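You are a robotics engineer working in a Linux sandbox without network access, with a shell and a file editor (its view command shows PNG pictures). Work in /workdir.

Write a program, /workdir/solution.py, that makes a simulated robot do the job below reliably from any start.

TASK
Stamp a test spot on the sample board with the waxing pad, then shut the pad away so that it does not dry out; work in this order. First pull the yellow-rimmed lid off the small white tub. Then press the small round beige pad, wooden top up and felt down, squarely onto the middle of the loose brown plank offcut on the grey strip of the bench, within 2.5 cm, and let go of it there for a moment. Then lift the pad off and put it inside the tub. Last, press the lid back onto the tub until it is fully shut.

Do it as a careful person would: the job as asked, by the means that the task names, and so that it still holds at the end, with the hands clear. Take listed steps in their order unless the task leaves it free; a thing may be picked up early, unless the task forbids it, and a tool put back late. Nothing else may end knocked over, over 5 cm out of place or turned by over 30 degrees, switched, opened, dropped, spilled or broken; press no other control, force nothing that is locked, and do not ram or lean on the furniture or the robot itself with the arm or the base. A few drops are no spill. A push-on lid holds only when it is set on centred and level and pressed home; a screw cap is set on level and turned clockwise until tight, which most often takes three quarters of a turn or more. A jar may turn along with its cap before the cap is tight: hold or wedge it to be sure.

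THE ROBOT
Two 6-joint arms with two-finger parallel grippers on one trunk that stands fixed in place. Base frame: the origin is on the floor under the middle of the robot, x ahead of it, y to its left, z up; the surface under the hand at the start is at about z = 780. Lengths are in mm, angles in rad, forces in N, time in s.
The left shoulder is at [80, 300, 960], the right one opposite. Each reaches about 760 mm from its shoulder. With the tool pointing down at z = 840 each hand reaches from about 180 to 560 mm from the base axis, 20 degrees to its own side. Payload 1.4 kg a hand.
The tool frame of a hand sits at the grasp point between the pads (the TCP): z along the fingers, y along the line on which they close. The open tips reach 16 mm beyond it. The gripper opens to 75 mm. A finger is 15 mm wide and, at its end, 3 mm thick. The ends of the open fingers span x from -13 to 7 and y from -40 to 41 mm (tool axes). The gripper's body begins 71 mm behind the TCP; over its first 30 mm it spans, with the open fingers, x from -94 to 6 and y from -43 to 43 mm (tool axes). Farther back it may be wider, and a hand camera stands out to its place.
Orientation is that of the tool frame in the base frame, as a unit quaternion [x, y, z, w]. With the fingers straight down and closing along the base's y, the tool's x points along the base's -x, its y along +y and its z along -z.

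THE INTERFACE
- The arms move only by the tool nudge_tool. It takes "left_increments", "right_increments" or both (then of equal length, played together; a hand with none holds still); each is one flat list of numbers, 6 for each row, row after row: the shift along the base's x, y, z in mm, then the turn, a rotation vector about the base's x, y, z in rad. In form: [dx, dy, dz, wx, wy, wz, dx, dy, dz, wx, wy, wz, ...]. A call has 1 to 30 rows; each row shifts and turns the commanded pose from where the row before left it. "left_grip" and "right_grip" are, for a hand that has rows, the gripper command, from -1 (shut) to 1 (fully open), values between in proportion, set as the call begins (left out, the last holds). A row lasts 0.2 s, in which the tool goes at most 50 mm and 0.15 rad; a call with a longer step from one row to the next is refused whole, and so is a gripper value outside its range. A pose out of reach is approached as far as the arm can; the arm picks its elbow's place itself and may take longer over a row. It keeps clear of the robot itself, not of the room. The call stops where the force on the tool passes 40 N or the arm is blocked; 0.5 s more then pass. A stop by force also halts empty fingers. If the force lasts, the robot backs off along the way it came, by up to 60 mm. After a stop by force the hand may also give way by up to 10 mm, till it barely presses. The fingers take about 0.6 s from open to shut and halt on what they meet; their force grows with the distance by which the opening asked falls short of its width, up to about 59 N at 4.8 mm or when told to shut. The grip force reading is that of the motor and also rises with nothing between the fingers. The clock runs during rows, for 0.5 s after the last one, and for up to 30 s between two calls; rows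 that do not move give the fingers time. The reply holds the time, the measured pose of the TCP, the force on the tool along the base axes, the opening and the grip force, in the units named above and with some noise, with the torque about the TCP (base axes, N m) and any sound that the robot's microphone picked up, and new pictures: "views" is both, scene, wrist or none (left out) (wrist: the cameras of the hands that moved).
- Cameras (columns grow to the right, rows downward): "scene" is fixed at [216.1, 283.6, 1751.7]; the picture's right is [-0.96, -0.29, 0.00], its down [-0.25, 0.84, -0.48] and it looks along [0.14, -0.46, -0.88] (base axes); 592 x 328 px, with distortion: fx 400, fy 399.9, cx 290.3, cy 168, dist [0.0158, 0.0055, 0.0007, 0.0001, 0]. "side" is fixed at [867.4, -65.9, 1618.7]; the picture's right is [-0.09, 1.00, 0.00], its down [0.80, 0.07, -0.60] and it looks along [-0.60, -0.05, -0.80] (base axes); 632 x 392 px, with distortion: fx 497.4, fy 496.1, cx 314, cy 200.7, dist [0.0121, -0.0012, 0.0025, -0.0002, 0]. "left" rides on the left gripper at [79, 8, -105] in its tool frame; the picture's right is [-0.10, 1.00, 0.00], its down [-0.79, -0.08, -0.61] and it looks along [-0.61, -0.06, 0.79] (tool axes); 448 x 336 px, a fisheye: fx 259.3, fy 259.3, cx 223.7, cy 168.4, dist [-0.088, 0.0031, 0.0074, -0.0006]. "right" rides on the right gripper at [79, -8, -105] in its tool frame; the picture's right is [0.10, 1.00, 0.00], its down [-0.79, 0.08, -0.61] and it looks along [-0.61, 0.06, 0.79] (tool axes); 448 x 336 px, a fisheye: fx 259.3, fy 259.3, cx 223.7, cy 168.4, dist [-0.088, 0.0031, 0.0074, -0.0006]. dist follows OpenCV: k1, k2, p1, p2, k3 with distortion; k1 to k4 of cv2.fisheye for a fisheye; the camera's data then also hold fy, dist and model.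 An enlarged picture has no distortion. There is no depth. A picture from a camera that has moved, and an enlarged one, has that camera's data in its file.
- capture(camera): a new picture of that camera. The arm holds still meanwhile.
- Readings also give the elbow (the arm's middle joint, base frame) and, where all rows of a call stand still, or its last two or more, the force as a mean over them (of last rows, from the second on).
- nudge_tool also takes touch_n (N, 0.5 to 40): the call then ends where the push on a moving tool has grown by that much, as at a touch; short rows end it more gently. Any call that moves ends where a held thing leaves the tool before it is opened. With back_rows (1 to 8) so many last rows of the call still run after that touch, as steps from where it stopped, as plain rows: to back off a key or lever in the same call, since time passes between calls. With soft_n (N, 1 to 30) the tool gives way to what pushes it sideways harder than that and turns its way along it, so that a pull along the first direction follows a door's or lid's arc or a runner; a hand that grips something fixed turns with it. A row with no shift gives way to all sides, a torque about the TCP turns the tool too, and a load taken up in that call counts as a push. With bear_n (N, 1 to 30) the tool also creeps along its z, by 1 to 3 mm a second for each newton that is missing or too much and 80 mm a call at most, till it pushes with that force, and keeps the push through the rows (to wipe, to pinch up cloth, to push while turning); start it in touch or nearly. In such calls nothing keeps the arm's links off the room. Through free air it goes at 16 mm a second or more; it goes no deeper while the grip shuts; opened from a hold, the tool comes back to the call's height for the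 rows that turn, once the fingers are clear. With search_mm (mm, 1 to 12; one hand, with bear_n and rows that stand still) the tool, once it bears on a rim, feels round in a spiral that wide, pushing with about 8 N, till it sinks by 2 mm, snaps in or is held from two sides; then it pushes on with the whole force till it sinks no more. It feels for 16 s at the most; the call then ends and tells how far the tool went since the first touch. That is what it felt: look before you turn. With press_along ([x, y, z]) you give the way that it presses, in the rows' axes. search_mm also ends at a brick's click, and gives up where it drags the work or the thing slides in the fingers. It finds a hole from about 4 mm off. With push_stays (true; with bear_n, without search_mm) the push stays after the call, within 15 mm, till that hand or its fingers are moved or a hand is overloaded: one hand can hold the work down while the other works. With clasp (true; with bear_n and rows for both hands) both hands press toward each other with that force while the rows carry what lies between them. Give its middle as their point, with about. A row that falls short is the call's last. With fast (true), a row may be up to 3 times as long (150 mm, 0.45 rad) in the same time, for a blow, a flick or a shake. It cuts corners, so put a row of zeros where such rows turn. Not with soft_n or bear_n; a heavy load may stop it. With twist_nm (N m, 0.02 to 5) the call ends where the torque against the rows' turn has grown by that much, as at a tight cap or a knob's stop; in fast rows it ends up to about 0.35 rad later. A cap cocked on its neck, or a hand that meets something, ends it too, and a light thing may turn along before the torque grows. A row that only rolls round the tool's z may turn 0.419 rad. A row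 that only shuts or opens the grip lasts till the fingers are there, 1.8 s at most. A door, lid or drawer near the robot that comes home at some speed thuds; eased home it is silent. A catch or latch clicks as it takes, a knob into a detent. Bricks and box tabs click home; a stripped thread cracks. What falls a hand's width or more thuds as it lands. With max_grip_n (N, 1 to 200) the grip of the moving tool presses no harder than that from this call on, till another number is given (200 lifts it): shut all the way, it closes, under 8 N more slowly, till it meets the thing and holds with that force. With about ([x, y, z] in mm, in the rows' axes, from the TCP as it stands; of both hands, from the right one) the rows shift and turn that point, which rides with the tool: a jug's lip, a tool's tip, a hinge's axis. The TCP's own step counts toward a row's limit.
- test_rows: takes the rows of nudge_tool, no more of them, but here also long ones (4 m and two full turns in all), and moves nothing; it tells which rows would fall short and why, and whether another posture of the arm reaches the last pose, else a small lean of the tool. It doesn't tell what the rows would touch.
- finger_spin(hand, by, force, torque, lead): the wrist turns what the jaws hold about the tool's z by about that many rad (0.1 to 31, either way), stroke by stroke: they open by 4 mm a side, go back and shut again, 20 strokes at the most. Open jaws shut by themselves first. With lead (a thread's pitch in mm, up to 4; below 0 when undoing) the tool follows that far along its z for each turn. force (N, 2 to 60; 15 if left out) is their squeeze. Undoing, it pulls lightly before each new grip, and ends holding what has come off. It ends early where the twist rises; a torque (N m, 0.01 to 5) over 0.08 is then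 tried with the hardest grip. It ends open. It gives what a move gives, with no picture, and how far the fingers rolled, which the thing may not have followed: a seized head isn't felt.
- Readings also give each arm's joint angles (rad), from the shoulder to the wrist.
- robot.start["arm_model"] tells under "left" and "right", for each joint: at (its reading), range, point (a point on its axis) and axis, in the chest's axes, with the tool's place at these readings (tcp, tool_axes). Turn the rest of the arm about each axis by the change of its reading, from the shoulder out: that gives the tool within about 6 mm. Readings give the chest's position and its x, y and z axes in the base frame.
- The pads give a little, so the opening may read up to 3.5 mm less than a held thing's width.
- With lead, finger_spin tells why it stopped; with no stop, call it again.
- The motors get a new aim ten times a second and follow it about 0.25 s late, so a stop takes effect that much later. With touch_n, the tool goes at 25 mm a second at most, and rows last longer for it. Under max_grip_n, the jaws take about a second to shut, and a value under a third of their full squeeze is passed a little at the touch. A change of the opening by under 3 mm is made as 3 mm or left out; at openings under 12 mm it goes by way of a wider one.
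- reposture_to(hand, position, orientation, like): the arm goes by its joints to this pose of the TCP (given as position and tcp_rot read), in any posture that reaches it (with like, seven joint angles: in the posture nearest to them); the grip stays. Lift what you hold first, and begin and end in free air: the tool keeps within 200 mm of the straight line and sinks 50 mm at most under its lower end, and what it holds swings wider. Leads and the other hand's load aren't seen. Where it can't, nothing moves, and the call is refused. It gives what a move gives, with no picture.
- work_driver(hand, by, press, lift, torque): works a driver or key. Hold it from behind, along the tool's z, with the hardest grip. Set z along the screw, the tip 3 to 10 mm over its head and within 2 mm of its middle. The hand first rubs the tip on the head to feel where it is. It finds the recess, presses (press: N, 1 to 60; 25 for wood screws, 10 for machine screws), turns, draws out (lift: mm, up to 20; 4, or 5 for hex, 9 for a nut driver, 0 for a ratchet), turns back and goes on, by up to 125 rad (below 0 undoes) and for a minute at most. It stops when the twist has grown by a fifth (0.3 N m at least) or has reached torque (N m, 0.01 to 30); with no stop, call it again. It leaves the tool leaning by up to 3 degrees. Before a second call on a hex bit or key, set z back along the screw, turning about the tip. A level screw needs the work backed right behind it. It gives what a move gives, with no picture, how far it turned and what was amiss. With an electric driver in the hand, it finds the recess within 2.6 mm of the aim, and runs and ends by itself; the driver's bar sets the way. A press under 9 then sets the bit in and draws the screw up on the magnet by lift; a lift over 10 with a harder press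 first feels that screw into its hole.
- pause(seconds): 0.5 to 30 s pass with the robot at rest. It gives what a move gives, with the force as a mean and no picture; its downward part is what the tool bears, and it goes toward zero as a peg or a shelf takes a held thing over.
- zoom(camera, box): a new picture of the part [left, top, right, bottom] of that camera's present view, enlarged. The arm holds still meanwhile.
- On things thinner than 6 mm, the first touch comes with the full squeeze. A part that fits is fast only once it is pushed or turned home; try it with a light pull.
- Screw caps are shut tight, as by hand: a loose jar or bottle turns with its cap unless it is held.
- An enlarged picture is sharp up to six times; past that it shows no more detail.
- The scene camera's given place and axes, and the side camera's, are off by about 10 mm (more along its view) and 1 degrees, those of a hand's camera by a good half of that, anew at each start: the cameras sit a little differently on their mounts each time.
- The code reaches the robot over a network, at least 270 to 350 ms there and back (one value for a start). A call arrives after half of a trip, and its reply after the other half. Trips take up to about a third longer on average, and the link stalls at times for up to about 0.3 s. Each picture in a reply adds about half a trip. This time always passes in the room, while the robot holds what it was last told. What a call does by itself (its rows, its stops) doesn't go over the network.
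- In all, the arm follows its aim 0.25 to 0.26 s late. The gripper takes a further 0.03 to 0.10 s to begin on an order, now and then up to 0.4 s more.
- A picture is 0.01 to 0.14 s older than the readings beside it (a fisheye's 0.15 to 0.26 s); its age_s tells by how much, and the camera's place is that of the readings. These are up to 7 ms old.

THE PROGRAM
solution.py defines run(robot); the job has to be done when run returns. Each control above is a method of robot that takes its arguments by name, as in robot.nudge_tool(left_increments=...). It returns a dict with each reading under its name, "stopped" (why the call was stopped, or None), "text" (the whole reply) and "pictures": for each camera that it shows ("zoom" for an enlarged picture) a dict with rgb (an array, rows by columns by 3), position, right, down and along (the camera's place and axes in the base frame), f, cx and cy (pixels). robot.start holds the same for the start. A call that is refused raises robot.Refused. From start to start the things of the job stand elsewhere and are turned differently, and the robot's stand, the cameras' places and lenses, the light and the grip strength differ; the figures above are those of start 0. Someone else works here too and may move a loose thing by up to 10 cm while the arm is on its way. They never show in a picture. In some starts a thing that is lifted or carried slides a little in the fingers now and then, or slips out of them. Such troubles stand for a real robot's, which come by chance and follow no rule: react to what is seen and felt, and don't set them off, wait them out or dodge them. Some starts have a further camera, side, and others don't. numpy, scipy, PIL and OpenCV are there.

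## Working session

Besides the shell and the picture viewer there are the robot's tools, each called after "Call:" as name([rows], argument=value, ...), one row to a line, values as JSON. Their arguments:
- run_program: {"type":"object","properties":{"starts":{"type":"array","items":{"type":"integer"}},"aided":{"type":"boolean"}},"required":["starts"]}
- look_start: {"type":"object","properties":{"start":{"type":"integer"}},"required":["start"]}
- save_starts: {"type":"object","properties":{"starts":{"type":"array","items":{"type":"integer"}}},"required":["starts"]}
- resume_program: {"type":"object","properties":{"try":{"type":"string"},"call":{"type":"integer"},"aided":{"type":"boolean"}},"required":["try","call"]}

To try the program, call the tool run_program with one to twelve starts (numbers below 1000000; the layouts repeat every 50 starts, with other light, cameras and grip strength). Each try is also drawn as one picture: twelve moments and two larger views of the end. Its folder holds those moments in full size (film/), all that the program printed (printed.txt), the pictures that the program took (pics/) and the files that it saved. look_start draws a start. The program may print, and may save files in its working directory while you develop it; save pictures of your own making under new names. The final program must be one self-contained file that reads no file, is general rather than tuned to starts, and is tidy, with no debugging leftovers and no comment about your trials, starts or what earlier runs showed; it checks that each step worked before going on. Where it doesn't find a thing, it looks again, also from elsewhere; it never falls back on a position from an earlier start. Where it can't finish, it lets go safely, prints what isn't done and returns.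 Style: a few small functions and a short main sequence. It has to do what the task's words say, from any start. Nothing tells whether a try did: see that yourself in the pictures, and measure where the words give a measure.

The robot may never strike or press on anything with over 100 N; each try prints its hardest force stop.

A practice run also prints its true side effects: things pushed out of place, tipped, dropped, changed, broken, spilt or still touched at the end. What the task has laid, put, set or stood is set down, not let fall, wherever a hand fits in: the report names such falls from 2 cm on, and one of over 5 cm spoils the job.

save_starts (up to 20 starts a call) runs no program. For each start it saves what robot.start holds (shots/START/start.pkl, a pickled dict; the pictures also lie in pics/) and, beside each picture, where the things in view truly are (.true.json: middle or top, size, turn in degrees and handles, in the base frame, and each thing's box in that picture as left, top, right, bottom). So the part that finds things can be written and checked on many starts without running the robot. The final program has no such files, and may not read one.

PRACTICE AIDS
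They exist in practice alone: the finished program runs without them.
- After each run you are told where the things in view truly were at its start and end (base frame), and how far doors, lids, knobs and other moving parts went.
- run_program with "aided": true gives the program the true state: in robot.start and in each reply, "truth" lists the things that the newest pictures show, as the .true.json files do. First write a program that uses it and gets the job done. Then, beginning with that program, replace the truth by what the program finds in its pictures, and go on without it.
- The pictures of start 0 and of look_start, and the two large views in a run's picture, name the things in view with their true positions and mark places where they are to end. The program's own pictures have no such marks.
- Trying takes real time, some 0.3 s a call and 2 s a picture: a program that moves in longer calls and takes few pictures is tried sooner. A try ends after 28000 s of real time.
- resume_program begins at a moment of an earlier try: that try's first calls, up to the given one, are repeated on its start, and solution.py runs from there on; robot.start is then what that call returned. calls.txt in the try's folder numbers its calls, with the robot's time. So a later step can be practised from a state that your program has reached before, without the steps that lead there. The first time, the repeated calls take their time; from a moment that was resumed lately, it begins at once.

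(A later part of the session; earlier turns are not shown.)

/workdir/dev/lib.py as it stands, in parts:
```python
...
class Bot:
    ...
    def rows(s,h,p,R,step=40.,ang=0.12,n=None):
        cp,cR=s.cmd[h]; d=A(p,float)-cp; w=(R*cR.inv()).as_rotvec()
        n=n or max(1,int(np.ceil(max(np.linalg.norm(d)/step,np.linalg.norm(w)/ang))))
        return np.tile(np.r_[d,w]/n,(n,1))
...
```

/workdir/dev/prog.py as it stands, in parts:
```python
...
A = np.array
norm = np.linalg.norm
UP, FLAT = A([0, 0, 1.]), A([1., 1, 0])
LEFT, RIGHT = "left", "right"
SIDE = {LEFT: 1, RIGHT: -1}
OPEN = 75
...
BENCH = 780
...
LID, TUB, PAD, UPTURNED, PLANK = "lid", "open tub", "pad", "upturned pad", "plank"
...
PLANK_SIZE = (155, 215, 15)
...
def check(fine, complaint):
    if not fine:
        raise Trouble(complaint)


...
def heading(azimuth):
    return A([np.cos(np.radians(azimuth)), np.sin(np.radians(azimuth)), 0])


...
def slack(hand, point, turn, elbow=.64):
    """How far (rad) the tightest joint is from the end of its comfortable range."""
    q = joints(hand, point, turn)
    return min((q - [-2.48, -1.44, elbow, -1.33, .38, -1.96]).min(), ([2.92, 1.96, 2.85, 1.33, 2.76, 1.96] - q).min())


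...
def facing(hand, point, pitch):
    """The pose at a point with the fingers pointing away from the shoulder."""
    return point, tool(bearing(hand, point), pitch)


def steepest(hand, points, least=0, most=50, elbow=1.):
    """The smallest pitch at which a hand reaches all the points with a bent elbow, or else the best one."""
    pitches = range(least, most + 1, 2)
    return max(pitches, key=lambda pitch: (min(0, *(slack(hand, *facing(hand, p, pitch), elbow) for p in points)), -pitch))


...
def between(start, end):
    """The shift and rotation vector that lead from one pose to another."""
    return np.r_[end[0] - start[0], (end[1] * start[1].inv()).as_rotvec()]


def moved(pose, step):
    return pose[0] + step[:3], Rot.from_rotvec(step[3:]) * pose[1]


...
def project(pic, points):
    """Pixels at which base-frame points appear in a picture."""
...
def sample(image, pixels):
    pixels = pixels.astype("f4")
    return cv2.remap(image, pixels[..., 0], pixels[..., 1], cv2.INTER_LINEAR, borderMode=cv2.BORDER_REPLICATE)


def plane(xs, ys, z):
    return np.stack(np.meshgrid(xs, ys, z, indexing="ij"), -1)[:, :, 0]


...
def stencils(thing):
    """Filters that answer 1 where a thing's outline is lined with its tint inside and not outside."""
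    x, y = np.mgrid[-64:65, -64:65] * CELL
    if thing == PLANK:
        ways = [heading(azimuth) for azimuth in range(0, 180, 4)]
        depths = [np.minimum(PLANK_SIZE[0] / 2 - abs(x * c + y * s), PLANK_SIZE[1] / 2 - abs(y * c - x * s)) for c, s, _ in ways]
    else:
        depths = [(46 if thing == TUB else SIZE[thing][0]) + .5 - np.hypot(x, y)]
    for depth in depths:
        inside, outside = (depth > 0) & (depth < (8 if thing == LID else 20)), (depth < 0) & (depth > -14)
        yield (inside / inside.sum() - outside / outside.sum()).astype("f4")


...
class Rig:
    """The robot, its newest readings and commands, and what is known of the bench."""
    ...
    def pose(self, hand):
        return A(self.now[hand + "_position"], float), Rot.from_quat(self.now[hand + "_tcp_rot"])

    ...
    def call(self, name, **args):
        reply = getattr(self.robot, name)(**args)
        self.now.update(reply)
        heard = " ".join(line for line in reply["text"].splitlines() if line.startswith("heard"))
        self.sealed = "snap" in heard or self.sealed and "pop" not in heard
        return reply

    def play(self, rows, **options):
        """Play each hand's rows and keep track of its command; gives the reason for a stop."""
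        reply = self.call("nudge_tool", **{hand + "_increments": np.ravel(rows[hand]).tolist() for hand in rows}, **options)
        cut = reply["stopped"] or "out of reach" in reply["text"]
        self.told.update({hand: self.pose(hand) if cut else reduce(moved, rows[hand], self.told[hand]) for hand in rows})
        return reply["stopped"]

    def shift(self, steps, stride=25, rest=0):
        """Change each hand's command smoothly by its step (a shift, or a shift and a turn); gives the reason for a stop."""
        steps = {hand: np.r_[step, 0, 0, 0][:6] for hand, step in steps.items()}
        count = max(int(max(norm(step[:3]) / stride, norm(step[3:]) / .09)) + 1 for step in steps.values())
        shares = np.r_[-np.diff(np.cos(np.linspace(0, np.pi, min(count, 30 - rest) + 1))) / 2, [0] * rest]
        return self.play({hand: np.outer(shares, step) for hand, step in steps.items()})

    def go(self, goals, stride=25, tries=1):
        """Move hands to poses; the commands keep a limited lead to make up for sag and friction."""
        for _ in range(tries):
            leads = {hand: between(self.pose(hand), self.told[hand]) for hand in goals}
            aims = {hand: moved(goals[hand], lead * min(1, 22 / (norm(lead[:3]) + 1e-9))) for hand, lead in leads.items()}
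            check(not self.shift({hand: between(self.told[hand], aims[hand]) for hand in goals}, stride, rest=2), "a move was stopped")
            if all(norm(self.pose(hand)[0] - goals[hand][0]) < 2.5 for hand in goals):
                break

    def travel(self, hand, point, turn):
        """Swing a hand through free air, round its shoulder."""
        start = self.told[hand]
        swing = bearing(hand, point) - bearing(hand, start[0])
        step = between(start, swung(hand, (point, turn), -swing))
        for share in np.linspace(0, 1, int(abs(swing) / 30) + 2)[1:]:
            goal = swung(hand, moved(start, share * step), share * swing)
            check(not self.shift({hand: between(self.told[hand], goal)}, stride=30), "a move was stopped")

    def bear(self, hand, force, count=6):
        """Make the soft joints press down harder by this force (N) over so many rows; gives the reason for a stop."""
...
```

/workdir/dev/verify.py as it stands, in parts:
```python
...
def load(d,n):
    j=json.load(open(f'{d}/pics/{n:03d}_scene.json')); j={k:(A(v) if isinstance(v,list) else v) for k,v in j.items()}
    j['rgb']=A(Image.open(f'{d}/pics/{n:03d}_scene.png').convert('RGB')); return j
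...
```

View /workdir/viz/verify.png

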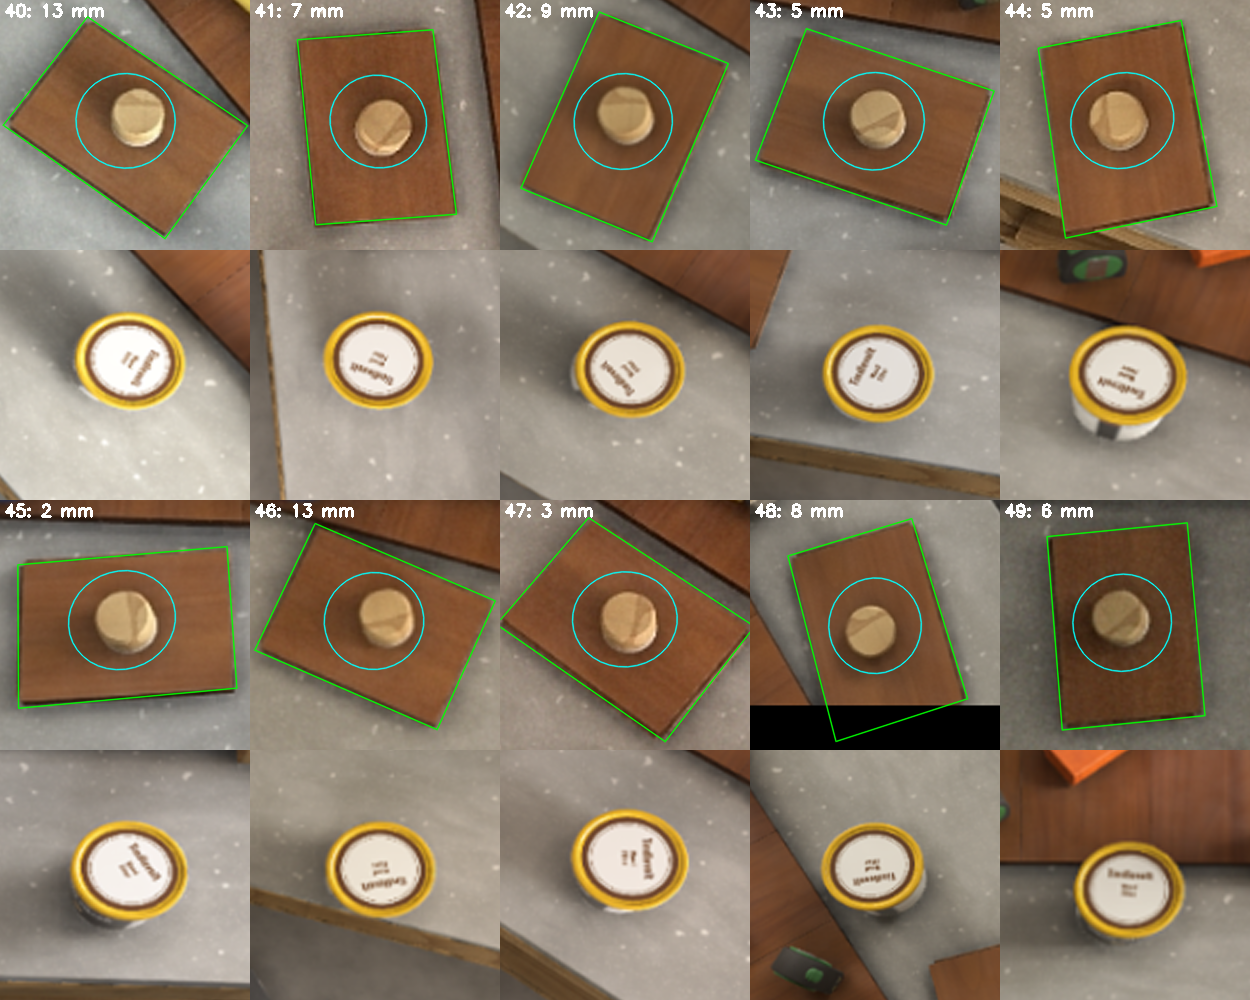

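```bash
cd /workdir && cat > dev/snaps.py <<'E'
import glob,re,sys,collections
C=collections.Counter()
for f in sorted(glob.glob('runs/*/log.txt')):
    L=[l for l in open(f) if ' nud ' in l and '| tub' in l or 'snap' in l]
    for i,l in enumerate(L):
        if 'heard' in l and 'snap' in l and '| tub' in l:
            g=lambda l:(re.search(r'lid(\(.*?\)\d*)',l) or [0,'?'])[1]
            aft=g(L[min(i+1,len(L)-1)])
            F=re.search(r'F\((.*?)\)',l)
            if aft=='(0 0 0)0': C[g(L[i-1])]+=1
            else: print(f[5:-8],l.split()[1:3],'before',g(L[i-2]),g(L[i-1]),'at',g(l),'after',aft,'end',g(L[-1]),'F',F and F[1], re.findall(r' o\d+',l))
print(sum(C.values()),dict(C))
E
python3 dev/snaps.py | cut -c1-220 | tail -60
```

```text
025_start8 ['203', 'pinch_rim:359'] before (0 0 2)1 (0 -1 2)1 at (0 0 0)0 after (0 -1 0)0 end (0 0 0)0 F 0 3 0 [' o8', ' o9']
027_start6 ['162', 'press_lid:651'] before (0 0 1)0 (0 0 1)0 at (0 0 1)0 after (0 0 1)0 end (-19 63 -31)69 F 3 2 1 [' o0']
028_start28 ['170', 'press_lid:650'] before (0 -1 1)0 (0 -1 1)0 at (0 -1 1)0 after (0 -1 1)0 end (9 -2 46)4 F -2 -0 1 [' o0']
028_start7 ['169', 'press_lid:650'] before (0 0 1)0 (0 0 1)0 at (0 0 1)0 after (0 0 1)0 end (0 0 0)0 F 1 0 2 [' o0']
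040_start6 ['133', 'press_lid:552'] before (0 0 1)0 (0 0 1)0 at (0 0 1)0 after (0 0 1)0 end (0 0 1)0 F 1 1 1 [' o0']
045_start36 ['58', 'press_lid:559'] before (0 0 1)0 (0 0 1)0 at (0 0 1)0 after (0 0 1)0 end (0 0 1)0 F -0 0 -0 [' o0']
046_start30 ['18', 'press_lid:559'] before (0 0 1)0 (0 0 1)0 at (0 0 1)0 after (0 0 1)0 end (0 0 1)0 F -0 -0 -0 [' o0']
047_start30 ['22', 'press_lid:559'] before (0 0 1)0 (0 0 1)0 at (0 0 1)0 after ? end (0 0 1)0 F -1 0 0 [' o0']
049_start30 ['1', '-'] before (0 0 1)0 (0 0 1)0 at (0 0 1)0 after (0 0 1)0 end (0 0 1)0 F 1 1 0 [' o0']
050_start30 ['8', '-'] before (0 0 1)0 (0 0 1)0 at (0 0 1)0 after (0 0 1)0 end (0 0 1)0 F 2 1 -2 [' o0']
052_start27 ['230', 'press_lid:566'] before (0 0 1)0 (0 0 1)0 at (0 0 1)0 after (0 0 1)0 end (0 0 1)0 F 9 3 1 [' o0']
052_start36 ['289', 'press_lid:572'] before (0 0 1)2 (0 0 1)0 at (-1 0 1)0 after (-1 0 1)0 end (-1 0 1)0 F 1 0 -2 [' o0']
052_start78 ['153', 'press_lid:566'] before (0 0 1)0 (0 0 4)4 at (0 0 1)0 after (0 0 1)0 end (0 0 1)0 F 9 2 1 [' o0']
056_start77 ['151', 'press_lid:564'] before (0 0 1)0 (0 0 1)0 at (0 0 1)0 after (0 0 1)0 end (0 0 1)0 F 2 1 3 [' o0']
058_start27 ['101', 'pinch_rim:457'] before (0 1 1)1 (0 1 1)1 at (-1 0 1)1 after (-1 0 1)1 end (0 0 1)0 F 5 2 0 [' o9', ' o9']
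058_start27 ['171', 'pinch_rim:457'] before (0 0 2)1 (0 0 2)1 at (0 0 1)1 after (0 0 1)0 end (0 0 1)0 F 3 2 1 [' o9', ' o9']
058_start56 ['101', 'pinch_rim:457'] before (0 0 1)0 (0 0 1)0 at (1 0 1)1 after (1 0 1)1 end (0 0 1)0 F -3 0 1 [' o8', ' o8']
058_start56 ['166', 'pinch_rim:457'] before (1 0 1)0 (1 0 1)0 at (1 0 1)1 after (1 0 1)1 end (0 0 1)0 F -3 2 2 [' o8', ' o8']
058_start80 ['271', 'pinch_rim:457'] before (0 0 3)2 (0 0 3)2 at (-1 0 0)0 after (-1 0 0)0 end (0 10 5)3 F -1 1 0 [' o8', ' o8']
064_start178 ['173', 'press_lid:571'] before (0 0 1)0 (0 0 1)0 at (0 0 1)0 after (0 0 1)0 end (0 0 1)0 F 0 -0 1 [' o0']
065_start203 ['151', 'press_lid:571'] before (1 0 1)0 (1 0 1)0 at (1 0 1)0 after (1 0 1)0 end (1 0 1)0 F 2 -1 2 [' o0']
111 {'(0 0 1)2': 1, '(0 0 1)1': 7, '(1 1 1)0': 1, '(0 -1 1)0': 8, '(1 0 1)1': 3, '(0 1 3)4': 1, '(0 0 1)0': 68, '(1 0 1)0': 10, '(-1 0 1)1': 2, '(1 -1 1)0': 2, '(-1 0 1)0': 2, '(-1 -1 1)0': 1, '(0 -1 1)1': 1, '(0 2 3)4':
```

```bash
cd /workdir && python3 - <<'E'
import pickle
S=pickle.load(open('runs/065_start203/shots.pkl','rb'))
for s in (S[0],S[-1]):
    print(s['at'],s['T']['lid'],s['T']['wood filler tub'],sep='\n')
E
for r in 045_start36 046_start30 047_start30 049_start30 050_start30; do echo == $r; grep -B3 -A2 snap runs/$r/log.txt | sed 's/pad(.*pl([^)]*)//' | cut -c1-170; done; cat dev/res7.py
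```

```text
pinch_rim:438
{'name': 'lid', 'centre': [585.0, -181.0, 868.0], 'size': [118.0, 118.0, 10.0], 'yaw': -162.0, 'tilt': 0, 'foot_top_z': [863.0, 873.0]}
{'name': 'wood filler tub', 'centre': [585.0, -181.0, 825.0], 'size': [110.0, 110.0, 89.0], 'yaw': -162.0, 'tilt': 0, 'foot_top_z': [780.0, 869.0]}
press_lid:567
{'name': 'lid', 'centre': [580.0, -193.0, 869.0], 'size': [118.0, 118.0, 10.0], 'yaw': -163.0, 'tilt': 0, 'foot_top_z': [865.0, 874.0]}
{'name': 'wood filler tub', 'centre': [579.0, -193.0, 825.0], 'size': [110.0, 110.0, 89.0], 'yaw': -161.0, 'tilt': 0, 'foot_top_z': [780.0, 869.0]}
== 045_start36
 260.3 17 press_lid:559 nud r(584 -70 882) F(-0 -0 9) o0 | tub(581 -69 825)0 lid(3 5 4)5 
 263.7 18 press_lid:559 nud r(592 -65 886) F(0 1 -0) o0 | tub(581 -69 825)0 lid(3 5 4)5  !! ['stopped in row 10 (right hand): the arm was blocked (hand on something outsi
 265.2 19 press_lid:561 nud r(576 -78 908) F(1 0 -4) o0 | tub(581 -69 825)0 lid(3 5 4)5 
 265.2 TROUBLE press_lid:562 the lid did not snap home
 266.5 20 let_go:655 nud l(303 500 1009) F(0 -0 -0) o75 | tub(581 -69 825)0 lid(3 5 4)5 
 267.5 21 let_go:658 nud l(302 501 1009) F(3 1 1) o75 | tub(581 -69 825)0 lid(3 5 4)5 
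--
 335.4 55 press_lid:559 nud r(581 -82 881) F(-3 -1 3) o0 | tub(581 -70 825)0 lid(0 0 1)0 
 338.3 56 press_lid:559 nud r(582 -81 880) F(-1 1 6) o0 | tub(581 -70 825)0 lid(0 0 1)0 
 341.2 57 press_lid:559 nud r(585 -80 879) F(-2 -1 9) o0 | tub(581 -70 825)0 lid(0 0 1)0 
 344.5 58 press_lid:559 nud r(592 -76 884) F(-0 0 -0) o0 | tub(581 -70 825)0 lid(0 0 1)0  !! ['heard: snap', 'stopped in row 10 (right hand): the arm was blocked (hand on
 346.2 59 press_lid:561 nud r(583 -82 924) F(4 2 -1) o0 | tub(581 -70 825)0 lid(0 0 1)0 
 347.5 60 let_go:655 nud l(301 500 1008) F(0 1 1) o75 | tub(581 -70 825)0 lid(0 0 1)0 
== 046_start30
 299.8 15 press_lid:557 nud r(623 25 885) F(-0 2 2) o0 | tub(629 32 825)0 lid(0 0 1)0 
 303.5 16 press_lid:559 nud r(624 25 881) F(-3 -2 4) o0 | tub(629 32 825)0 lid(0 0 1)0 
 307.3 17 press_lid:559 nud r(625 26 880) F(-4 -2 6) o0 | tub(629 32 825)0 lid(0 0 1)0 
 311.4 18 press_lid:559 nud r(630 29 886) F(-0 -0 -0) o0 | tub(629 32 825)0 lid(0 0 1)0  !! ['heard: snap', 'stopped in row 14 (right hand): the arm was blocked (hand on 
 313.1 19 press_lid:561 nud r(619 20 901) F(-7 -3 -0) o0 | tub(629 32 825)0 lid(0 0 1)0 
 314.4 20 let_go:655 nud l(301 500 1008) F(1 0 1) o75 | tub(629 32 825)0 lid(0 0 1)0 
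== 047_start30
 311.3      lead (-21 -16 -62) dq [-0.01, 0.06, 0.02, 0.1, -0.01, -0.0] q [0.51, 0.93, 1.41, -0.18, 1.55, -0.01] [0.02, -0.06, -0.02]
 313.6 21 press_lid:559 nud r(624 25 880) F(-3 -2 6) o0 | tub(629 32 825)0 lid(0 0 1)0 
 313.6      lead (-26 -19 -72) dq [-0.01, 0.07, 0.02, 0.11, -0.01, -0.0] q [0.51, 0.94, 1.41, -0.16, 1.56, -0.01] [0.07, -0.07, -0.02]
 316.4 22 press_lid:559 nud r(627 27 886) F(-1 0 0) o0 | tub(629 32 825)0 lid(0 0 1)0  !! ['heard: snap', 'stopped in row 7 (right hand): the arm was blocked (hand on som
 316.4      lead (-35 -24 -88) dq [-0.01, 0.07, 0.03, 0.16, -0.0, -0.0] q [0.51, 0.95, 1.42, -0.14, 1.56, -0.01] [0.07, -0.11, 0.0]
 316.4 time: 316.4
--
right joints allow a turn about the tool's z of: [2.094, -2.094]
chest position: [-0.0, -0.2, 960.1]
chest axes: [[1.0, 0.0, 0.0], [0.0, 1.0, 0.0], [0.0, 0.0, 1.0]]
heard: snap
stops so far: 1
stopped in row 7 (right hand)
== 049_start30
 306.5 1 - nud r(652 42 884) F(1 1 0) o0 | tub(629 32 825)0 lid(0 0 1)0  !! ['heard: snap', 'stopped in row 15 (right hand): the arm was blocked (hand on something outsid
 306.5 [-3.0, -1.71, 6.77] [0.522, 0.998, 0.0, 1.384, -0.646, 1.562, -0.003]
 308.2 2 - nud r(648 40 920) F(3 1 -3) o0 | tub(629 32 825)0 lid(0 0 1)0 
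== 050_start30
 332.8 [0.522, 0.859, 0.0, 1.426, -0.307, 1.562, -0.003]
 334.9 7 - nud r(620 22 883) F(4 3 -2) o0 | tub(629 32 825)0 lid(0 0 1)0 
 334.9 [0.52, 0.853, 0.0, 1.431, -0.305, 1.562, -0.003]
 337.0 8 - nud r(618 22 884) F(2 1 -2) o0 | tub(629 32 825)0 lid(0 0 1)0  !! ['heard: snap']
 337.0 [0.522, 0.845, 0.0, 1.447, -0.314, 1.562, -0.003]
 338.5 9 - nud r(619 21 942) F(3 2 -2) o0 | tub(629 32 825)0 lid(0 0 1)0 


# ======== resume harness: shut the tub from a laid lid
def run(robot):
    for t in robot.start.get('truth') or []: _T[t['name']] = t
    robot.start.update(robot.nudge_tool(left_increments=[0] * 18, left_grip=1, right_increments=[0] * 18, right_grip=1))
    pics = {}
    for cam in ('scene', 'side', LEFT, RIGHT):
        try: r = robot.capture(camera=cam); pics.update(r['pictures'])
        except robot.Refused: pass
        for t in r.get('truth') or []: _T[t['name']] = t
    robot.start['pictures'] = pics
    rig = Rig(robot); rig.sealed = False
    rig.tub = A(TUBSEEN)
    print(attempt(rig, shut_tub, LEFT))
    stand_clear(rig)
TUBSEEN = [653., 43, 869]
```

```bash
cd /workdir && for r in 202 215 214 207; do echo == $r; grep -E "press_lid:5(69|7)" runs/065_start$r/log.txt | sed 's/pad(.*pl([^)]*)//' | cut -c1-140; done; for r in 027_start6 028_start7 028_start28 040_start6 056_start77 052_start78; do echo == $r; grep -B2 -A1 snap runs/$r/log.txt | sed 's/pad(.*pl([^)]*)//' | cut -c1-170; done
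```

```text
== 202
 242.6 148 press_lid:569 nud r(571 -147 913) F(0 0 2) o0 | tub(565 -152 825)0 lid(1 0 1)0 
 244.0 149 press_lid:569 nud r(566 -148 902) F(-2 -2 0) o0 | tub(565 -152 825)0 lid(1 0 1)0 
 246.1 150 press_lid:571 nud r(568 -147 894) F(-0 0 2) o0 | tub(565 -152 825)0 lid(1 0 1)0 
 248.7 151 press_lid:572 nud r(568 -148 891) F(0 0 6) o0 | tub(565 -152 825)0 lid(1 0 1)0 
 250.3 152 press_lid:572 nud r(563 -148 883) F(-2 0 23) o0 | tub(565 -152 825)0 lid(0 0 0)0  !! ['heard: snap']
 253.5 153 press_lid:575 nud r(564 -149 927) F(-2 -0 -2) o0 | tub(565 -152 825)0 lid(0 0 0)0 
== 215
 259.4 149 press_lid:569 nud r(552 -176 907) F(-0 -1 1) o0 | tub(546 -180 825)0 lid(0 0 1)0 
 260.9 150 press_lid:569 nud r(551 -177 906) F(1 -1 2) o0 | tub(546 -180 825)0 lid(0 0 1)0 
 263.2 151 press_lid:571 nud r(550 -177 893) F(5 0 4) o0 | tub(546 -180 825)0 lid(0 0 1)0 
 265.9 152 press_lid:572 nud r(549 -178 892) F(-1 -1 6) o0 | tub(546 -180 825)0 lid(0 0 1)0 
 267.7 153 press_lid:572 nud r(545 -178 884) F(-3 -0 22) o0 | tub(546 -180 825)0 lid(0 0 0)0  !! ['heard: snap']
 270.8 154 press_lid:575 nud r(548 -178 929) F(-7 -3 -4) o0 | tub(545 -180 825)0 lid(0 0 0)0 
== 214
 248.2 151 press_lid:569 nud r(535 -241 901) F(5 1 0) o0 | tub(536 -245 825)0 lid(0 0 1)0 
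 249.6 152 press_lid:569 nud r(538 -241 905) F(4 1 -0) o0 | tub(536 -245 825)0 lid(0 0 1)0 
 251.9 153 press_lid:571 nud r(538 -242 897) F(3 1 1) o0 | tub(536 -245 825)0 lid(0 0 1)0 
 254.5 154 press_lid:572 nud r(531 -243 891) F(1 -0 3) o0 | tub(536 -245 825)0 lid(0 0 1)0 
 256.2 155 press_lid:572 nud r(528 -244 885) F(-2 0 21) o0 | tub(536 -245 825)0 lid(0 0 0)0  !! ['heard: snap']
 259.2 156 press_lid:575 nud r(536 -240 938) F(-5 -2 -3) o0 | tub(536 -245 825)0 lid(0 0 0)0 
== 207
 245.5 150 press_lid:569 nud r(514 -203 907) F(-1 0 1) o0 | tub(505 -208 825)0 lid(0 1 1)0 
 247.8 151 press_lid:571 nud r(515 -202 894) F(2 1 4) o0 | tub(505 -208 825)0 lid(0 1 1)0 
 250.4 152 press_lid:572 nud r(515 -202 893) F(-0 0 7) o0 | tub(505 -208 825)0 lid(0 0 1)0 
 252.2 153 press_lid:572 nud r(511 -202 886) F(-2 0 24) o0 | tub(505 -208 825)0 lid(0 0 0)0  !! ['heard: snap']
 255.0 154 press_lid:575 nud r(513 -203 931) F(0 0 -0) o0 | tub(505 -208 825)0 lid(0 0 0)0 
== 027_start6
 123.0 81 press_lid:651 nud r(551 -14 907) F(-4 -2 5) o0 | tub(563 -32 825)0 lid(0 0 1)0 
 125.3 82 press_lid:651 nud r(551 -14 904) F(-2 -0 10) o0 | tub(563 -32 825)0 lid(0 0 1)0 
 127.5 83 press_lid:651 nud r(551 -13 900) F(-2 0 15) o0 | tub(563 -32 825)0 lid(0 0 0)0  !! ['heard: snap']
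 130.8 84 press_lid:653 nud r(561 -12 990) F(-8 -5 -4) o0 | tub(563 -32 825)0 lid(0 0 0)0 
--
 243.8 159 press_lid:646 nud r(560 -11 930) F(4 2 -0) o0 | tub(566 -32 825)0 lid(0 0 1)0 
 246.0 160 press_lid:648 nud r(562 -10 920) F(4 3 1) o0 | tub(566 -32 825)0 lid(0 0 1)0 
 248.8 162 press_lid:651 nud r(556 -13 910) F(3 2 1) o0 | tub(566 -32 825)0 lid(0 0 1)0  !! ['heard: snap']
 250.9 163 press_lid:653 nud r(560 -10 985) F(-10 -6 -5) o0 | tub(566 -32 825)0 lid(0 0 1)0 
== 028_start7
 118.3 84 press_lid:650 nud r(516 -195 892) F(-1 1 8) o0 | tub(510 -203 825)0 lid(0 0 1)0 
 119.9 85 press_lid:650 nud r(516 -195 891) F(-1 1 12) o0 | tub(510 -203 825)0 lid(0 0 1)0 
 121.5 86 press_lid:650 nud r(516 -195 889) F(-3 -0 16) o0 | tub(510 -203 825)0 lid(0 0 0)0  !! ['heard: snap']
 124.2 87 press_lid:652 nud r(519 -195 956) F(-5 -1 -2) o0 | tub(510 -203 825)0 lid(0 0 0)0 
--
 233.3 166 press_lid:645 nud r(522 -201 907) F(1 1 -1) o0 | tub(514 -211 825)0 lid(0 0 1)0 
 235.3 167 press_lid:647 nud r(523 -200 898) F(5 0 -0) o0 | tub(514 -211 825)0 lid(0 0 1)0 
 237.4 169 press_lid:650 nud r(519 -200 894) F(1 0 2) o0 | tub(514 -211 825)0 lid(0 0 1)0  !! ['heard: snap']
 239.3 170 press_lid:652 nud r(523 -200 955) F(-2 -0 -2) o0 | tub(514 -211 825)0 lid(0 0 1)0 
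--
 352.9 252 press_lid:650 nud r(522 -206 891) F(-5 -1 10) o0 | tub(518 -215 825)0 lid(0 0 1)0 
 354.6 253 press_lid:650 nud r(522 -206 889) F(-3 -1 14) o0 | tub(518 -215 825)0 lid(0 0 1)0 
 356.2 254 press_lid:650 nud r(522 -206 888) F(-2 0 19) o0 | tub(518 -215 825)0 lid(0 0 0)0  !! ['heard: snap']
 359.1 255 press_lid:652 nud r(526 -205 956) F(-7 -1 -3) o0 | tub(518 -215 825)0 lid(0 0 0)0 
--
 474.6 338 press_lid:650 nud r(521 -210 892) F(-5 -1 7) o0 | tub(522 -220 825)0 lid(0 0 1)0 
 476.2 339 press_lid:650 nud r(521 -210 890) F(-0 1 14) o0 | tub(522 -220 825)0 lid(0 0 1)0 
 477.9 340 press_lid:650 nud r(521 -210 888) F(-2 -0 17) o0 | tub(522 -220 825)0 lid(0 0 0)0  !! ['heard: snap']
 480.7 341 press_lid:652 nud r(526 -209 955) F(-8 -2 -4) o0 | tub(522 -220 825)0 lid(0 0 0)0 
--
 597.2 424 press_lid:650 nud r(531 -224 893) F(-0 -0 8) o0 | tub(526 -226 825)0 lid(0 0 1)0 
 599.0 425 press_lid:650 nud r(531 -223 891) F(-2 -0 11) o0 | tub(526 -226 825)0 lid(0 0 1)0 
 600.8 426 press_lid:650 nud r(531 -223 889) F(-1 1 16) o0 | tub(526 -226 825)0 lid(0 0 0)0  !! ['heard: snap']
 603.6 427 press_lid:652 nud r(532 -223 950) F(-5 -1 -3) o0 | tub(526 -226 825)0 lid(0 0 0)0 
--
 717.3 510 press_lid:650 nud r(523 -216 891) F(-4 1 8) o0 | tub(527 -228 825)0 lid(0 0 1)0 
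 719.0 511 press_lid:650 nud r(522 -216 890) F(-0 -0 13) o0 | tub(527 -228 825)0 lid(0 0 1)1 
 720.6 512 press_lid:650 nud r(522 -216 888) F(-4 -1 18) o0 | tub(527 -228 825)0 lid(0 0 0)0  !! ['heard: snap']
 723.4 513 press_lid:652 nud r(525 -215 958) F(-3 -2 -2) o0 | tub(527 -228 825)0 lid(0 0 0)0 
--
 835.8 594 press_lid:650 nud r(534 -225 893) F(2 0 6) o0 | tub(531 -231 825)0 lid(0 0 1)0 
 837.6 595 press_lid:650 nud r(534 -225 891) F(-4 -0 9) o0 | tub(531 -231 825)0 lid(0 0 1)0 
 839.5 596 press_lid:650 nud r(534 -224 889) F(0 0 15) o0 | tub(531 -231 825)0 lid(0 0 0)0  !! ['heard: snap']
 842.2 597 press_lid:652 nud r(538 -225 955) F(-4 -0 -3) o0 | tub(531 -231 825)0 lid(0 0 0)0 
== 028_start28
 118.7 83 press_lid:650 nud r(654 -158 897) F(-2 0 7) o0 | tub(660 -163 825)0 lid(0 0 1)0 
 121.1 84 press_lid:650 nud r(655 -158 894) F(0 -0 14) o0 | tub(660 -163 825)0 lid(0 0 1)0 
 123.5 85 press_lid:650 nud r(655 -158 890) F(-7 -0 18) o0 | tub(660 -163 825)0 lid(0 0 0)0  !! ['heard: snap']
 127.4 86 press_lid:652 nud r(662 -157 973) F(-3 -1 -3) o0 | tub(660 -163 825)0 lid(0 0 0)0 
--
 238.6 167 press_lid:645 nud r(654 -161 913) F(7 2 -1) o0 | tub(654 -163 825)0 lid(0 -1 1)0 
 240.6 168 press_lid:647 nud r(653 -161 903) F(7 2 0) o0 | tub(654 -163 825)0 lid(0 -1 1)0 
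 243.5 170 press_lid:650 nud r(652 -162 899) F(-2 -0 1) o0 | tub(654 -163 825)0 lid(0 -1 1)0  !! ['heard: snap']
 245.8 171 press_lid:652 nud r(654 -161 967) F(-12 -2 -4) o0 | tub(654 -163 825)0 lid(0 -1 1)0 
--
 363.8 254 press_lid:650 nud r(650 -161 896) F(-6 -1 9) o0 | tub(659 -163 825)0 lid(0 0 1)0 
 366.2 255 press_lid:650 nud r(651 -161 894) F(1 0 15) o0 | tub(659 -163 825)0 lid(0 0 1)0 
 368.6 256 press_lid:650 nud r(651 -160 890) F(-7 -1 19) o0 | tub(659 -163 825)0 lid(0 0 0)0  !! ['heard: snap']
 372.4 257 press_lid:652 nud r(659 -158 969) F(12 3 2) o0 | tub(659 -163 825)0 lid(0 0 0)0 
--
 490.0 340 press_lid:650 nud r(654 -156 896) F(-4 -1 8) o0 | tub(659 -166 825)0 lid(0 0 1)0 
 492.5 341 press_lid:650 nud r(655 -155 893) F(-4 -0 13) o0 | tub(659 -166 825)0 lid(1 0 1)1 
 494.9 342 press_lid:650 nud r(655 -155 890) F(-8 -2 19) o0 | tub(659 -166 825)0 lid(0 0 0)0  !! ['heard: snap']
 498.7 343 press_lid:652 nud r(658 -155 957) F(-10 -2 -5) o0 | tub(659 -166 825)0 lid(0 0 0)0 
== 040_start6
 161.6 97 press_lid:554 nud r(560 2 911) F(-8 -6 2) o0 | tub(562 -33 825)0 lid(-2 14 4)6  !! ['stopped in row 5 (right hand): the arm was blocked (hand on something outsi
 163.3 98 press_lid:556 nud r(551 -2 926) F(0 1 -2) o0 | tub(562 -33 825)0 lid(-3 14 4)6 
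 163.3 TROUBLE press_lid:557 the lid did not snap home
 164.6 99 let_go:651 nud l(301 499 1010) F(-1 0 0) o75 | tub(562 -33 825)0 lid(-3 14 4)6 
--
 227.0 131 press_lid:550 nud r(560 -15 931) F(-1 -0 2) o0 | tub(562 -33 825)0 lid(0 0 1)0 
 228.5 132 press_lid:550 nud r(560 -16 922) F(1 0 0) o0 | tub(562 -33 825)0 lid(0 0 1)0 
 230.5 133 press_lid:552 nud r(561 -16 911) F(1 1 1) o0 | tub(562 -33 825)0 lid(0 0 1)0  !! ['heard: snap']
 232.7 134 press_lid:554 nud r(560 -16 909) F(0 1 6) o0 | tub(562 -33 825)0 lid(0 0 1)0 
== 056_start77
 241.5 149 press_lid:562 nud r(589 -96 914) F(-0 -0 2) o0 | tub(587 -102 825)0 lid(0 0 1)0 
 243.0 150 press_lid:562 nud r(586 -97 906) F(0 -0 2) o0 | tub(587 -102 825)0 lid(0 0 1)0 
 245.3 151 press_lid:564 nud r(588 -96 894) F(2 1 3) o0 | tub(587 -102 825)0 lid(0 0 1)0  !! ['heard: snap']
 247.9 152 press_lid:566 nud r(587 -97 892) F(-4 -2 4) o0 | tub(587 -102 825)0 lid(0 0 1)0 
== 052_start78
 246.1 151 press_lid:565 nud r(614 -161 936) F(-8 -3 0) o0 | tub(640 -160 825)0 lid(0 0 1)0  !! ["right hand out of reach, approached as far as the arm can: row 4 (row 4:
 247.9 152 press_lid:566 nud r(599 -165 897) F(10 2 5) o0 | tub(640 -160 825)0 lid(0 0 4)4 
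 249.6 153 press_lid:566 nud r(620 -158 900) F(9 2 1) o0 | tub(640 -160 825)0 lid(0 0 1)0  !! ['heard: snap']
 251.7 154 press_lid:568 nud r(616 -159 902) F(3 -0 -0) o0 | tub(640 -160 825)0 lid(0 0 1)0 
```

```bash
cd /workdir && cat > dev/touch.py <<'E'


# ======== resume harness: touch the loose lid at several speeds
def run(robot):
    rig = Rig.__new__(Rig); rig.robot, rig.now, rig.sealed = robot, dict(robot.start), False
    rig.told = {h: rig.pose(h) for h in SIDE}
    top = rig.pose(RIGHT)
    for stride, n in ((1, 14), (3, 14), (6, 6)):
        F = []
        for k in range(n):
            rig.go({RIGHT: top}, stride=8, tries=2)
            rig.go({RIGHT: (top[0] - (15 + 2 * (k % 4)) * UP, top[1])}, stride=stride)
            if not rig.sealed: rig.bear(RIGHT, 3, 20 if stride == 1 else 6)
            F.append(round(rig.now['right_wrist_force'][2]))
            if rig.sealed: break
            rig.bear(RIGHT, -3, 12)
            if rig.sealed: F.append('release'); break
        print(stride, F, rig.sealed)
        if rig.sealed: break
    rig.shift({RIGHT: 40 * UP})
E
cat dev/prog.py dev/trace.py dev/touch.py > solution.py
```

```text
(no output)
```

Call:
resume_program(try="065_start203", call=150, aided=true)

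```text
start 203: the program ran to its end; ended at 270 s after 8 calls; force stops 0; side effects: none; picture: runs/067_start203/film.png
truly, at the start (base frame, mm): wood filler tub middle [585.0, -181.0, 825.0], turned -162.0 degrees; felt wax pad middle [552.0, -36.0, 796.0], turned 99.0 degrees; plank offcut middle [602.0, 159.0, 787.0], turned 19.0 degrees; lid middle [585.0, -181.0, 868.0], turned -162.0 degrees; floor wax tin middle [520.0, 480.0, 794.0], turned 90.0 degrees; moisture meter middle [545.0, -600.0, 791.0], turned 180.0 degrees; rubber mallet middle [790.0, 170.0, 827.0], turned 98.0 degrees; spray bottle middle [800.0, 470.0, 933.0], turned -100.0 degrees
truly, at the end (base frame, mm): wood filler tub middle [579.0, -193.0, 825.0], turned -161.0 degrees; felt wax pad middle [588.0, -203.0, 800.0], turned 86.0 degrees; plank offcut middle [603.0, 159.0, 787.0], turned 19.0 degrees; lid middle [579.0, -193.0, 869.0], turned -163.0 degrees; tape measure middle [765.0, -50.0, 831.0], turned 120.0 degrees; floor wax tin middle [520.0, 480.0, 794.0], turned 90.0 degrees; tapping block middle [870.0, -188.0, 813.0], turned 38.0 degrees; moisture meter middle [545.0, -600.0, 791.0], turned 180.0 degrees; pull bar middle [990.0, -165.0, 810.0], turned 67.0 degrees; sponge middle [925.0, 50.0, 814.0]
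truly, parts that move: spray bottle trigger turns from 0 (shut) to 20 (open) degrees: -0 at the start, -0 to -0 on the way, -0 at the end
1 [4, 2] True
```

Call:
resume_program(try="064_start178", call=172, aided=true)

```text
start 178: the program ran to its end; ended at 302 s after 8 calls; force stops 0; side effects: none; picture: runs/068_start178/film.png
truly, at the start (base frame, mm): wood filler tub middle [654.0, -159.0, 825.0], turned -134.0 degrees; felt wax pad middle [514.0, -30.0, 796.0], turned 67.0 degrees; plank offcut middle [587.0, 199.0, 787.0], turned 89.0 degrees; floor wax tin middle [520.0, 530.0, 794.0], turned 90.0 degrees; lid middle [654.0, -159.0, 868.0], turned -134.0 degrees; moisture meter middle [545.0, -550.0, 791.0], turned 180.0 degrees; rubber mallet middle [790.0, 220.0, 827.0], turned 98.0 degrees
truly, at the end (base frame, mm): wood filler tub middle [640.0, -160.0, 825.0], turned -139.0 degrees; felt wax pad middle [644.0, -172.0, 800.0], turned 65.0 degrees; plank offcut middle [587.0, 200.0, 787.0], turned 89.0 degrees; lid middle [640.0, -161.0, 869.0], turned -131.0 degrees; tape measure middle [765.0, 0.0, 831.0], turned 120.0 degrees; tapping block middle [870.0, -138.0, 813.0], turned 38.0 degrees; floor wax tin middle [520.0, 530.0, 794.0], turned 90.0 degrees; pull bar middle [990.0, -115.0, 810.0], turned 67.0 degrees; sponge middle [925.0, 100.0, 814.0]; underlay scrap middle [984.0, -334.0, 799.0], turned 90.0 degrees; moisture meter middle [545.0, -550.0, 791.0], turned 180.0 degrees
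truly, parts that move: spray bottle trigger turns from 0 (shut) to 20 (open) degrees: -0 at the start, -0 to -0 on the way, -0 at the end
1 [4, 0] True
```

```bash
cd /workdir && for r in 067_start203 068_start178; do sed 's/pad(.*pl([^)]*)//' runs/$r/log.txt | cut -c1-150; done
```

```text
 247.3 1 - nud r(581 -194 896) F(0 0 0) o0 | tub(579 -193 825)0 lid(1 0 1)0 
 251.5 2 - nud r(580 -194 885) F(-1 -1 2) o0 | tub(579 -193 825)0 lid(1 0 1)0 
 256.6 3 - nud r(580 -194 884) F(-3 -1 4) o0 | tub(579 -193 825)0 lid(1 0 1)0 
 260.0 4 - nud r(581 -194 884) F(-4 -1 1) o0 | tub(579 -193 825)0 lid(1 0 1)0 
 261.8 5 - nud r(578 -194 888) F(-5 -0 -1) o0 | tub(579 -193 825)0 lid(0 0 1)0  !! ['heard: snap']
 263.4 6 - nud r(581 -194 897) F(-4 -1 -1) o0 | tub(579 -193 825)0 lid(0 0 1)0 
 268.2 7 - nud r(582 -194 887) F(1 0 2) o0 | tub(579 -193 825)0 lid(0 0 1)0 
 269.5 8 - nud r(579 -196 906) F(2 1 -3) o0 | tub(579 -193 825)0 lid(0 0 1)0 
 280.5 1 - nud r(637 -156 913) F(0 1 1) o0 | tub(640 -160 825)0 lid(0 0 1)0 
 284.8 2 - nud r(637 -157 900) F(0 1 2) o0 | tub(640 -160 825)0 lid(0 0 1)0 
 289.8 3 - nud r(639 -157 898) F(-0 -0 4) o0 | tub(640 -160 825)0 lid(0 0 1)0 
 293.2 4 - nud r(639 -157 900) F(-3 -1 1) o0 | tub(640 -160 825)0 lid(0 0 1)0 
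 294.9 5 - nud r(634 -158 904) F(-5 -2 -1) o0 | tub(640 -160 825)0 lid(0 -1 1)0  !! ['heard: snap']
 296.5 6 - nud r(637 -158 912) F(-4 -1 -0) o0 | tub(640 -160 825)0 lid(0 -1 1)0 
 300.9 7 - nud r(638 -157 902) F(2 1 -0) o0 | tub(640 -160 825)0 lid(0 -1 1)0 
 302.3 8 - nud r(638 -157 930) F(-8 -1 -2) o0 | tub(640 -160 825)0 lid(0 -1 1)0 
```

```bash
cd /workdir && cp dev/prog.py solution.py && awk 'length>120 {print FILENAME": "FNR": "length}' dev/prog.py | wc -l; awk 'length>120 {print FNR": "$0}' dev/prog.py; python3 - <<'E'
import ast,re
src=open('dev/prog.py').read(); t=ast.parse(src)
names=[n.name for n in ast.walk(t) if isinstance(n,ast.FunctionDef)]
print(len(names),'unused:',[n for n in names if len(re.findall(r'\b'+n+r'\b',src))<2])
print(sorted(((n.end_lineno-n.lineno+1,n.name) for n in ast.walk(t) if isinstance(n,ast.FunctionDef)),reverse=True)[:6])
E
```

```text
15
109:     return max(pitches, key=lambda pitch: (min(0, *(slack(hand, *facing(hand, p, pitch), elbow) for p in points)), -pitch))
169:     bench = sample(np.dstack([tint, light[..., 1]]), project(pic, plane(np.arange(380, 600, 5), np.arange(-400, 500, 5), BENCH)))
185:         depths = [np.minimum(PLANK_SIZE[0] / 2 - abs(x * c + y * s), PLANK_SIZE[1] / 2 - abs(y * c - x * s)) for c, s, _ in ways]
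217:     near, far = (radius * A([heading(toward + a) for a in np.linspace(start, half, 20)]) for start in (-half, 360 - half))
223:     rims = {LID: [(far if eye[2] > norm(eye) / 2 else near) + top, near[::-1] - top], PAD: [far + top, near[::-1] - .7 * top],
231:     return lambda pixels, out: np.mean([sample(like, pixels - k * out) - sample(like, pixels + k * out) for k in (1.5, 4)], (0, 2))
280:         bright, dark = (sample(light, project(pic, point + (edges + k * out - shifts[:, None]) @ turn.as_matrix().T)) for k in (1, -1))
316:         reply = self.call("nudge_tool", **{hand + "_increments": np.ravel(rows[hand]).tolist() for hand in rows}, **options)
318:         self.told.update({hand: self.pose(hand) if cut else reduce(moved, rows[hand], self.told[hand]) for hand in rows})
322:         """Change each hand's command smoothly by its step (a shift, or a shift and a turn); gives the reason for a stop."""
332:             aims = {hand: moved(goals[hand], lead * min(1, 22 / (norm(lead[:3]) + 1e-9))) for hand, lead in leads.items()}
333:             check(not self.shift({hand: between(self.told[hand], aims[hand]) for hand in goals}, stride, rest=2), "a move was stopped")
356:         self.play({hand: np.zeros((2, 6)) for hand in hands}, **{hand + "_grip": 2 * width / OPEN - 1 for hand in hands})
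383:         check(fit > {TUB: .4, UPTURNED: .35}.get(thing, .25) and norm(middle - guess) < within, f"the {thing} is no longer where it was")
469:         check(not rig.shift({hand: UP * (4 if rig.sealed else 10) for hand in SIDE}, stride=4), "the lid left the fingers")
69 unused: ['__init__']
[(26, 'pinch_rim'), (25, 'lay_lid'), (22, 'stow_pad'), (22, 'pick_pad'), (21, 'pull_lid'), (16, 'stamp')]
```

```bash
cd /workdir && python3 - <<'E'
s=open('dev/prog.py').read()
def R(a,b):
    global s
    assert s.count(a)==1,a
    s=s.replace(a,b)
R('''    pitches = range(least, most + 1, 2)
    return max(pitches, key=lambda pitch: (min(0, *(slack(hand, *facing(hand, p, pitch), elbow) for p in points)), -pitch))
''','''    def merit(pitch):
        return min(0, *(slack(hand, *facing(hand, point, pitch), elbow) for point in points)), -pitch

    return max(range(least, most + 1, 2), key=merit)
''')
R('''    bench = sample(np.dstack([tint, light[..., 1]]), project(pic, plane(np.arange(380, 600, 5), np.arange(-400, 500, 5), BENCH)))
''','''    strip = plane(np.arange(380, 600, 5), np.arange(-400, 500, 5), BENCH)
    bench = sample(np.dstack([tint, light[..., 1]]), project(pic, strip))
''')
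R('''        ways = [heading(azimuth) for azimuth in range(0, 180, 4)]
        depths = [np.minimum(PLANK_SIZE[0] / 2 - abs(x * c + y * s), PLANK_SIZE[1] / 2 - abs(y * c - x * s)) for c, s, _ in ways]
''','''        depths = [np.minimum(PLANK_SIZE[0] / 2 - abs(x * c + y * s), PLANK_SIZE[1] / 2 - abs(y * c - x * s))
                  for c, s, _ in map(heading, range(0, 180, 4))]
''')
R('''    near, far = (radius * A([heading(toward + a) for a in np.linspace(start, half, 20)]) for start in (-half, 360 - half))
''','''    near, far = (radius * A([heading(toward + angle) for angle in np.linspace(start, half, 20)])
                 for start in (-half, 360 - half))
''')
R('''    rims = {LID: [(far if eye[2] > norm(eye) / 2 else near) + top, near[::-1] - top], PAD: [far + top, near[::-1] - .7 * top],
''','''    rims = {LID: [(far if eye[2] > norm(eye) / 2 else near) + top, near[::-1] - top],
            PAD: [far + top, near[::-1] - .7 * top],
''')
R('''    return lambda pixels, out: np.mean([sample(like, pixels - k * out) - sample(like, pixels + k * out) for k in (1.5, 4)], (0, 2))
''','''    return lambda pixels, out: np.mean(
        [sample(like, pixels - k * out) - sample(like, pixels + k * out) for k in (1.5, 4)], (0, 2))
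''')
R('''        bright, dark = (sample(light, project(pic, point + (edges + k * out - shifts[:, None]) @ turn.as_matrix().T)) for k in (1, -1))
''','''        bright, dark = (sample(light, project(pic, point + (edges + k * out - shifts[:, None]) @ turn.as_matrix().T))
                        for k in (1, -1))
''')
R('''        reply = self.call("nudge_tool", **{hand + "_increments": np.ravel(rows[hand]).tolist() for hand in rows}, **options)
        cut = reply["stopped"] or "out of reach" in reply["text"]
        self.told.update({hand: self.pose(hand) if cut else reduce(moved, rows[hand], self.told[hand]) for hand in rows})
''','''        increments = {hand + "_increments": np.ravel(rows[hand]).tolist() for hand in rows}
        reply = self.call("nudge_tool", **increments, **options)
        cut = reply["stopped"] or "out of reach" in reply["text"]
        for hand in rows:
            self.told[hand] = self.pose(hand) if cut else reduce(moved, rows[hand], self.told[hand])
''')
R('''        """Change each hand's command smoothly by its step (a shift, or a shift and a turn); gives the reason for a stop."""
''','''        """Change each hand's command smoothly by its shift, or shift and turn; gives the reason for a stop."""
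''')
R('''            leads = {hand: between(self.pose(hand), self.told[hand]) for hand in goals}
            aims = {hand: moved(goals[hand], lead * min(1, 22 / (norm(lead[:3]) + 1e-9))) for hand, lead in leads.items()}
            check(not self.shift({hand: between(self.told[hand], aims[hand]) for hand in goals}, stride, rest=2), "a move was stopped")
''','''            steps = {}
            for hand, goal in goals.items():
                lead = between(self.pose(hand), self.told[hand])
                steps[hand] = between(self.told[hand], moved(goal, lead * min(1, 22 / (norm(lead[:3]) + 1e-9))))
            stopped = self.shift(steps, stride, rest=2)
            check(not stopped, stopped)
''')
R('''            check(not self.shift({hand: between(self.told[hand], goal)}, stride=30), "a move was stopped")
''','''            stopped = self.shift({hand: between(self.told[hand], goal)}, stride=30)
            check(not stopped, stopped)
''')
R('''        self.play({hand: np.zeros((2, 6)) for hand in hands}, **{hand + "_grip": 2 * width / OPEN - 1 for hand in hands})
''','''        grips = {hand + "_grip": 2 * width / OPEN - 1 for hand in hands}
        self.play({hand: np.zeros((2, 6)) for hand in hands}, **grips)
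''')
R('''        check(fit > {TUB: .4, UPTURNED: .35}.get(thing, .25) and norm(middle - guess) < within, f"the {thing} is no longer where it was")
''','''        sure = {TUB: .4, UPTURNED: .35}.get(thing, .25)
        check(fit > sure and norm(middle - guess) < within, f"the {thing} is no longer where it was")
''')
R('''        check(not rig.shift({hand: UP * (4 if rig.sealed else 10) for hand in SIDE}, stride=4), "the lid left the fingers")
''','''        stopped = rig.shift({hand: UP * (4 if rig.sealed else 10) for hand in SIDE}, stride=4)
        check(not stopped, stopped)
''')
open('dev/prog.py','w').write(s)
E
awk 'length>120' dev/prog.py | wc -l; wc -l dev/prog.py; cp dev/prog.py solution.py; python3 - <<'E'
import sys,pickle,glob,numpy as np
sys.path.insert(0,'/workdir/dev'); import prog as N, prog_v8 as O
S=pickle.load(open('/workdir/runs/065_start209/shots.pkl','rb'))
print(all(np.allclose(getattr(N,s['f'])(s['pic'],s['thing'],*s['args'])[0],getattr(O,s['f'])(s['pic'],s['thing'],*s['args'])[0]) for s in S),len(S))
p=np.array([600.,100,820]); print(N.steepest('left',[p],14),O.steepest('left',[p],14))
E
```

```text
0
720 dev/prog.py
True 46
32 32
```

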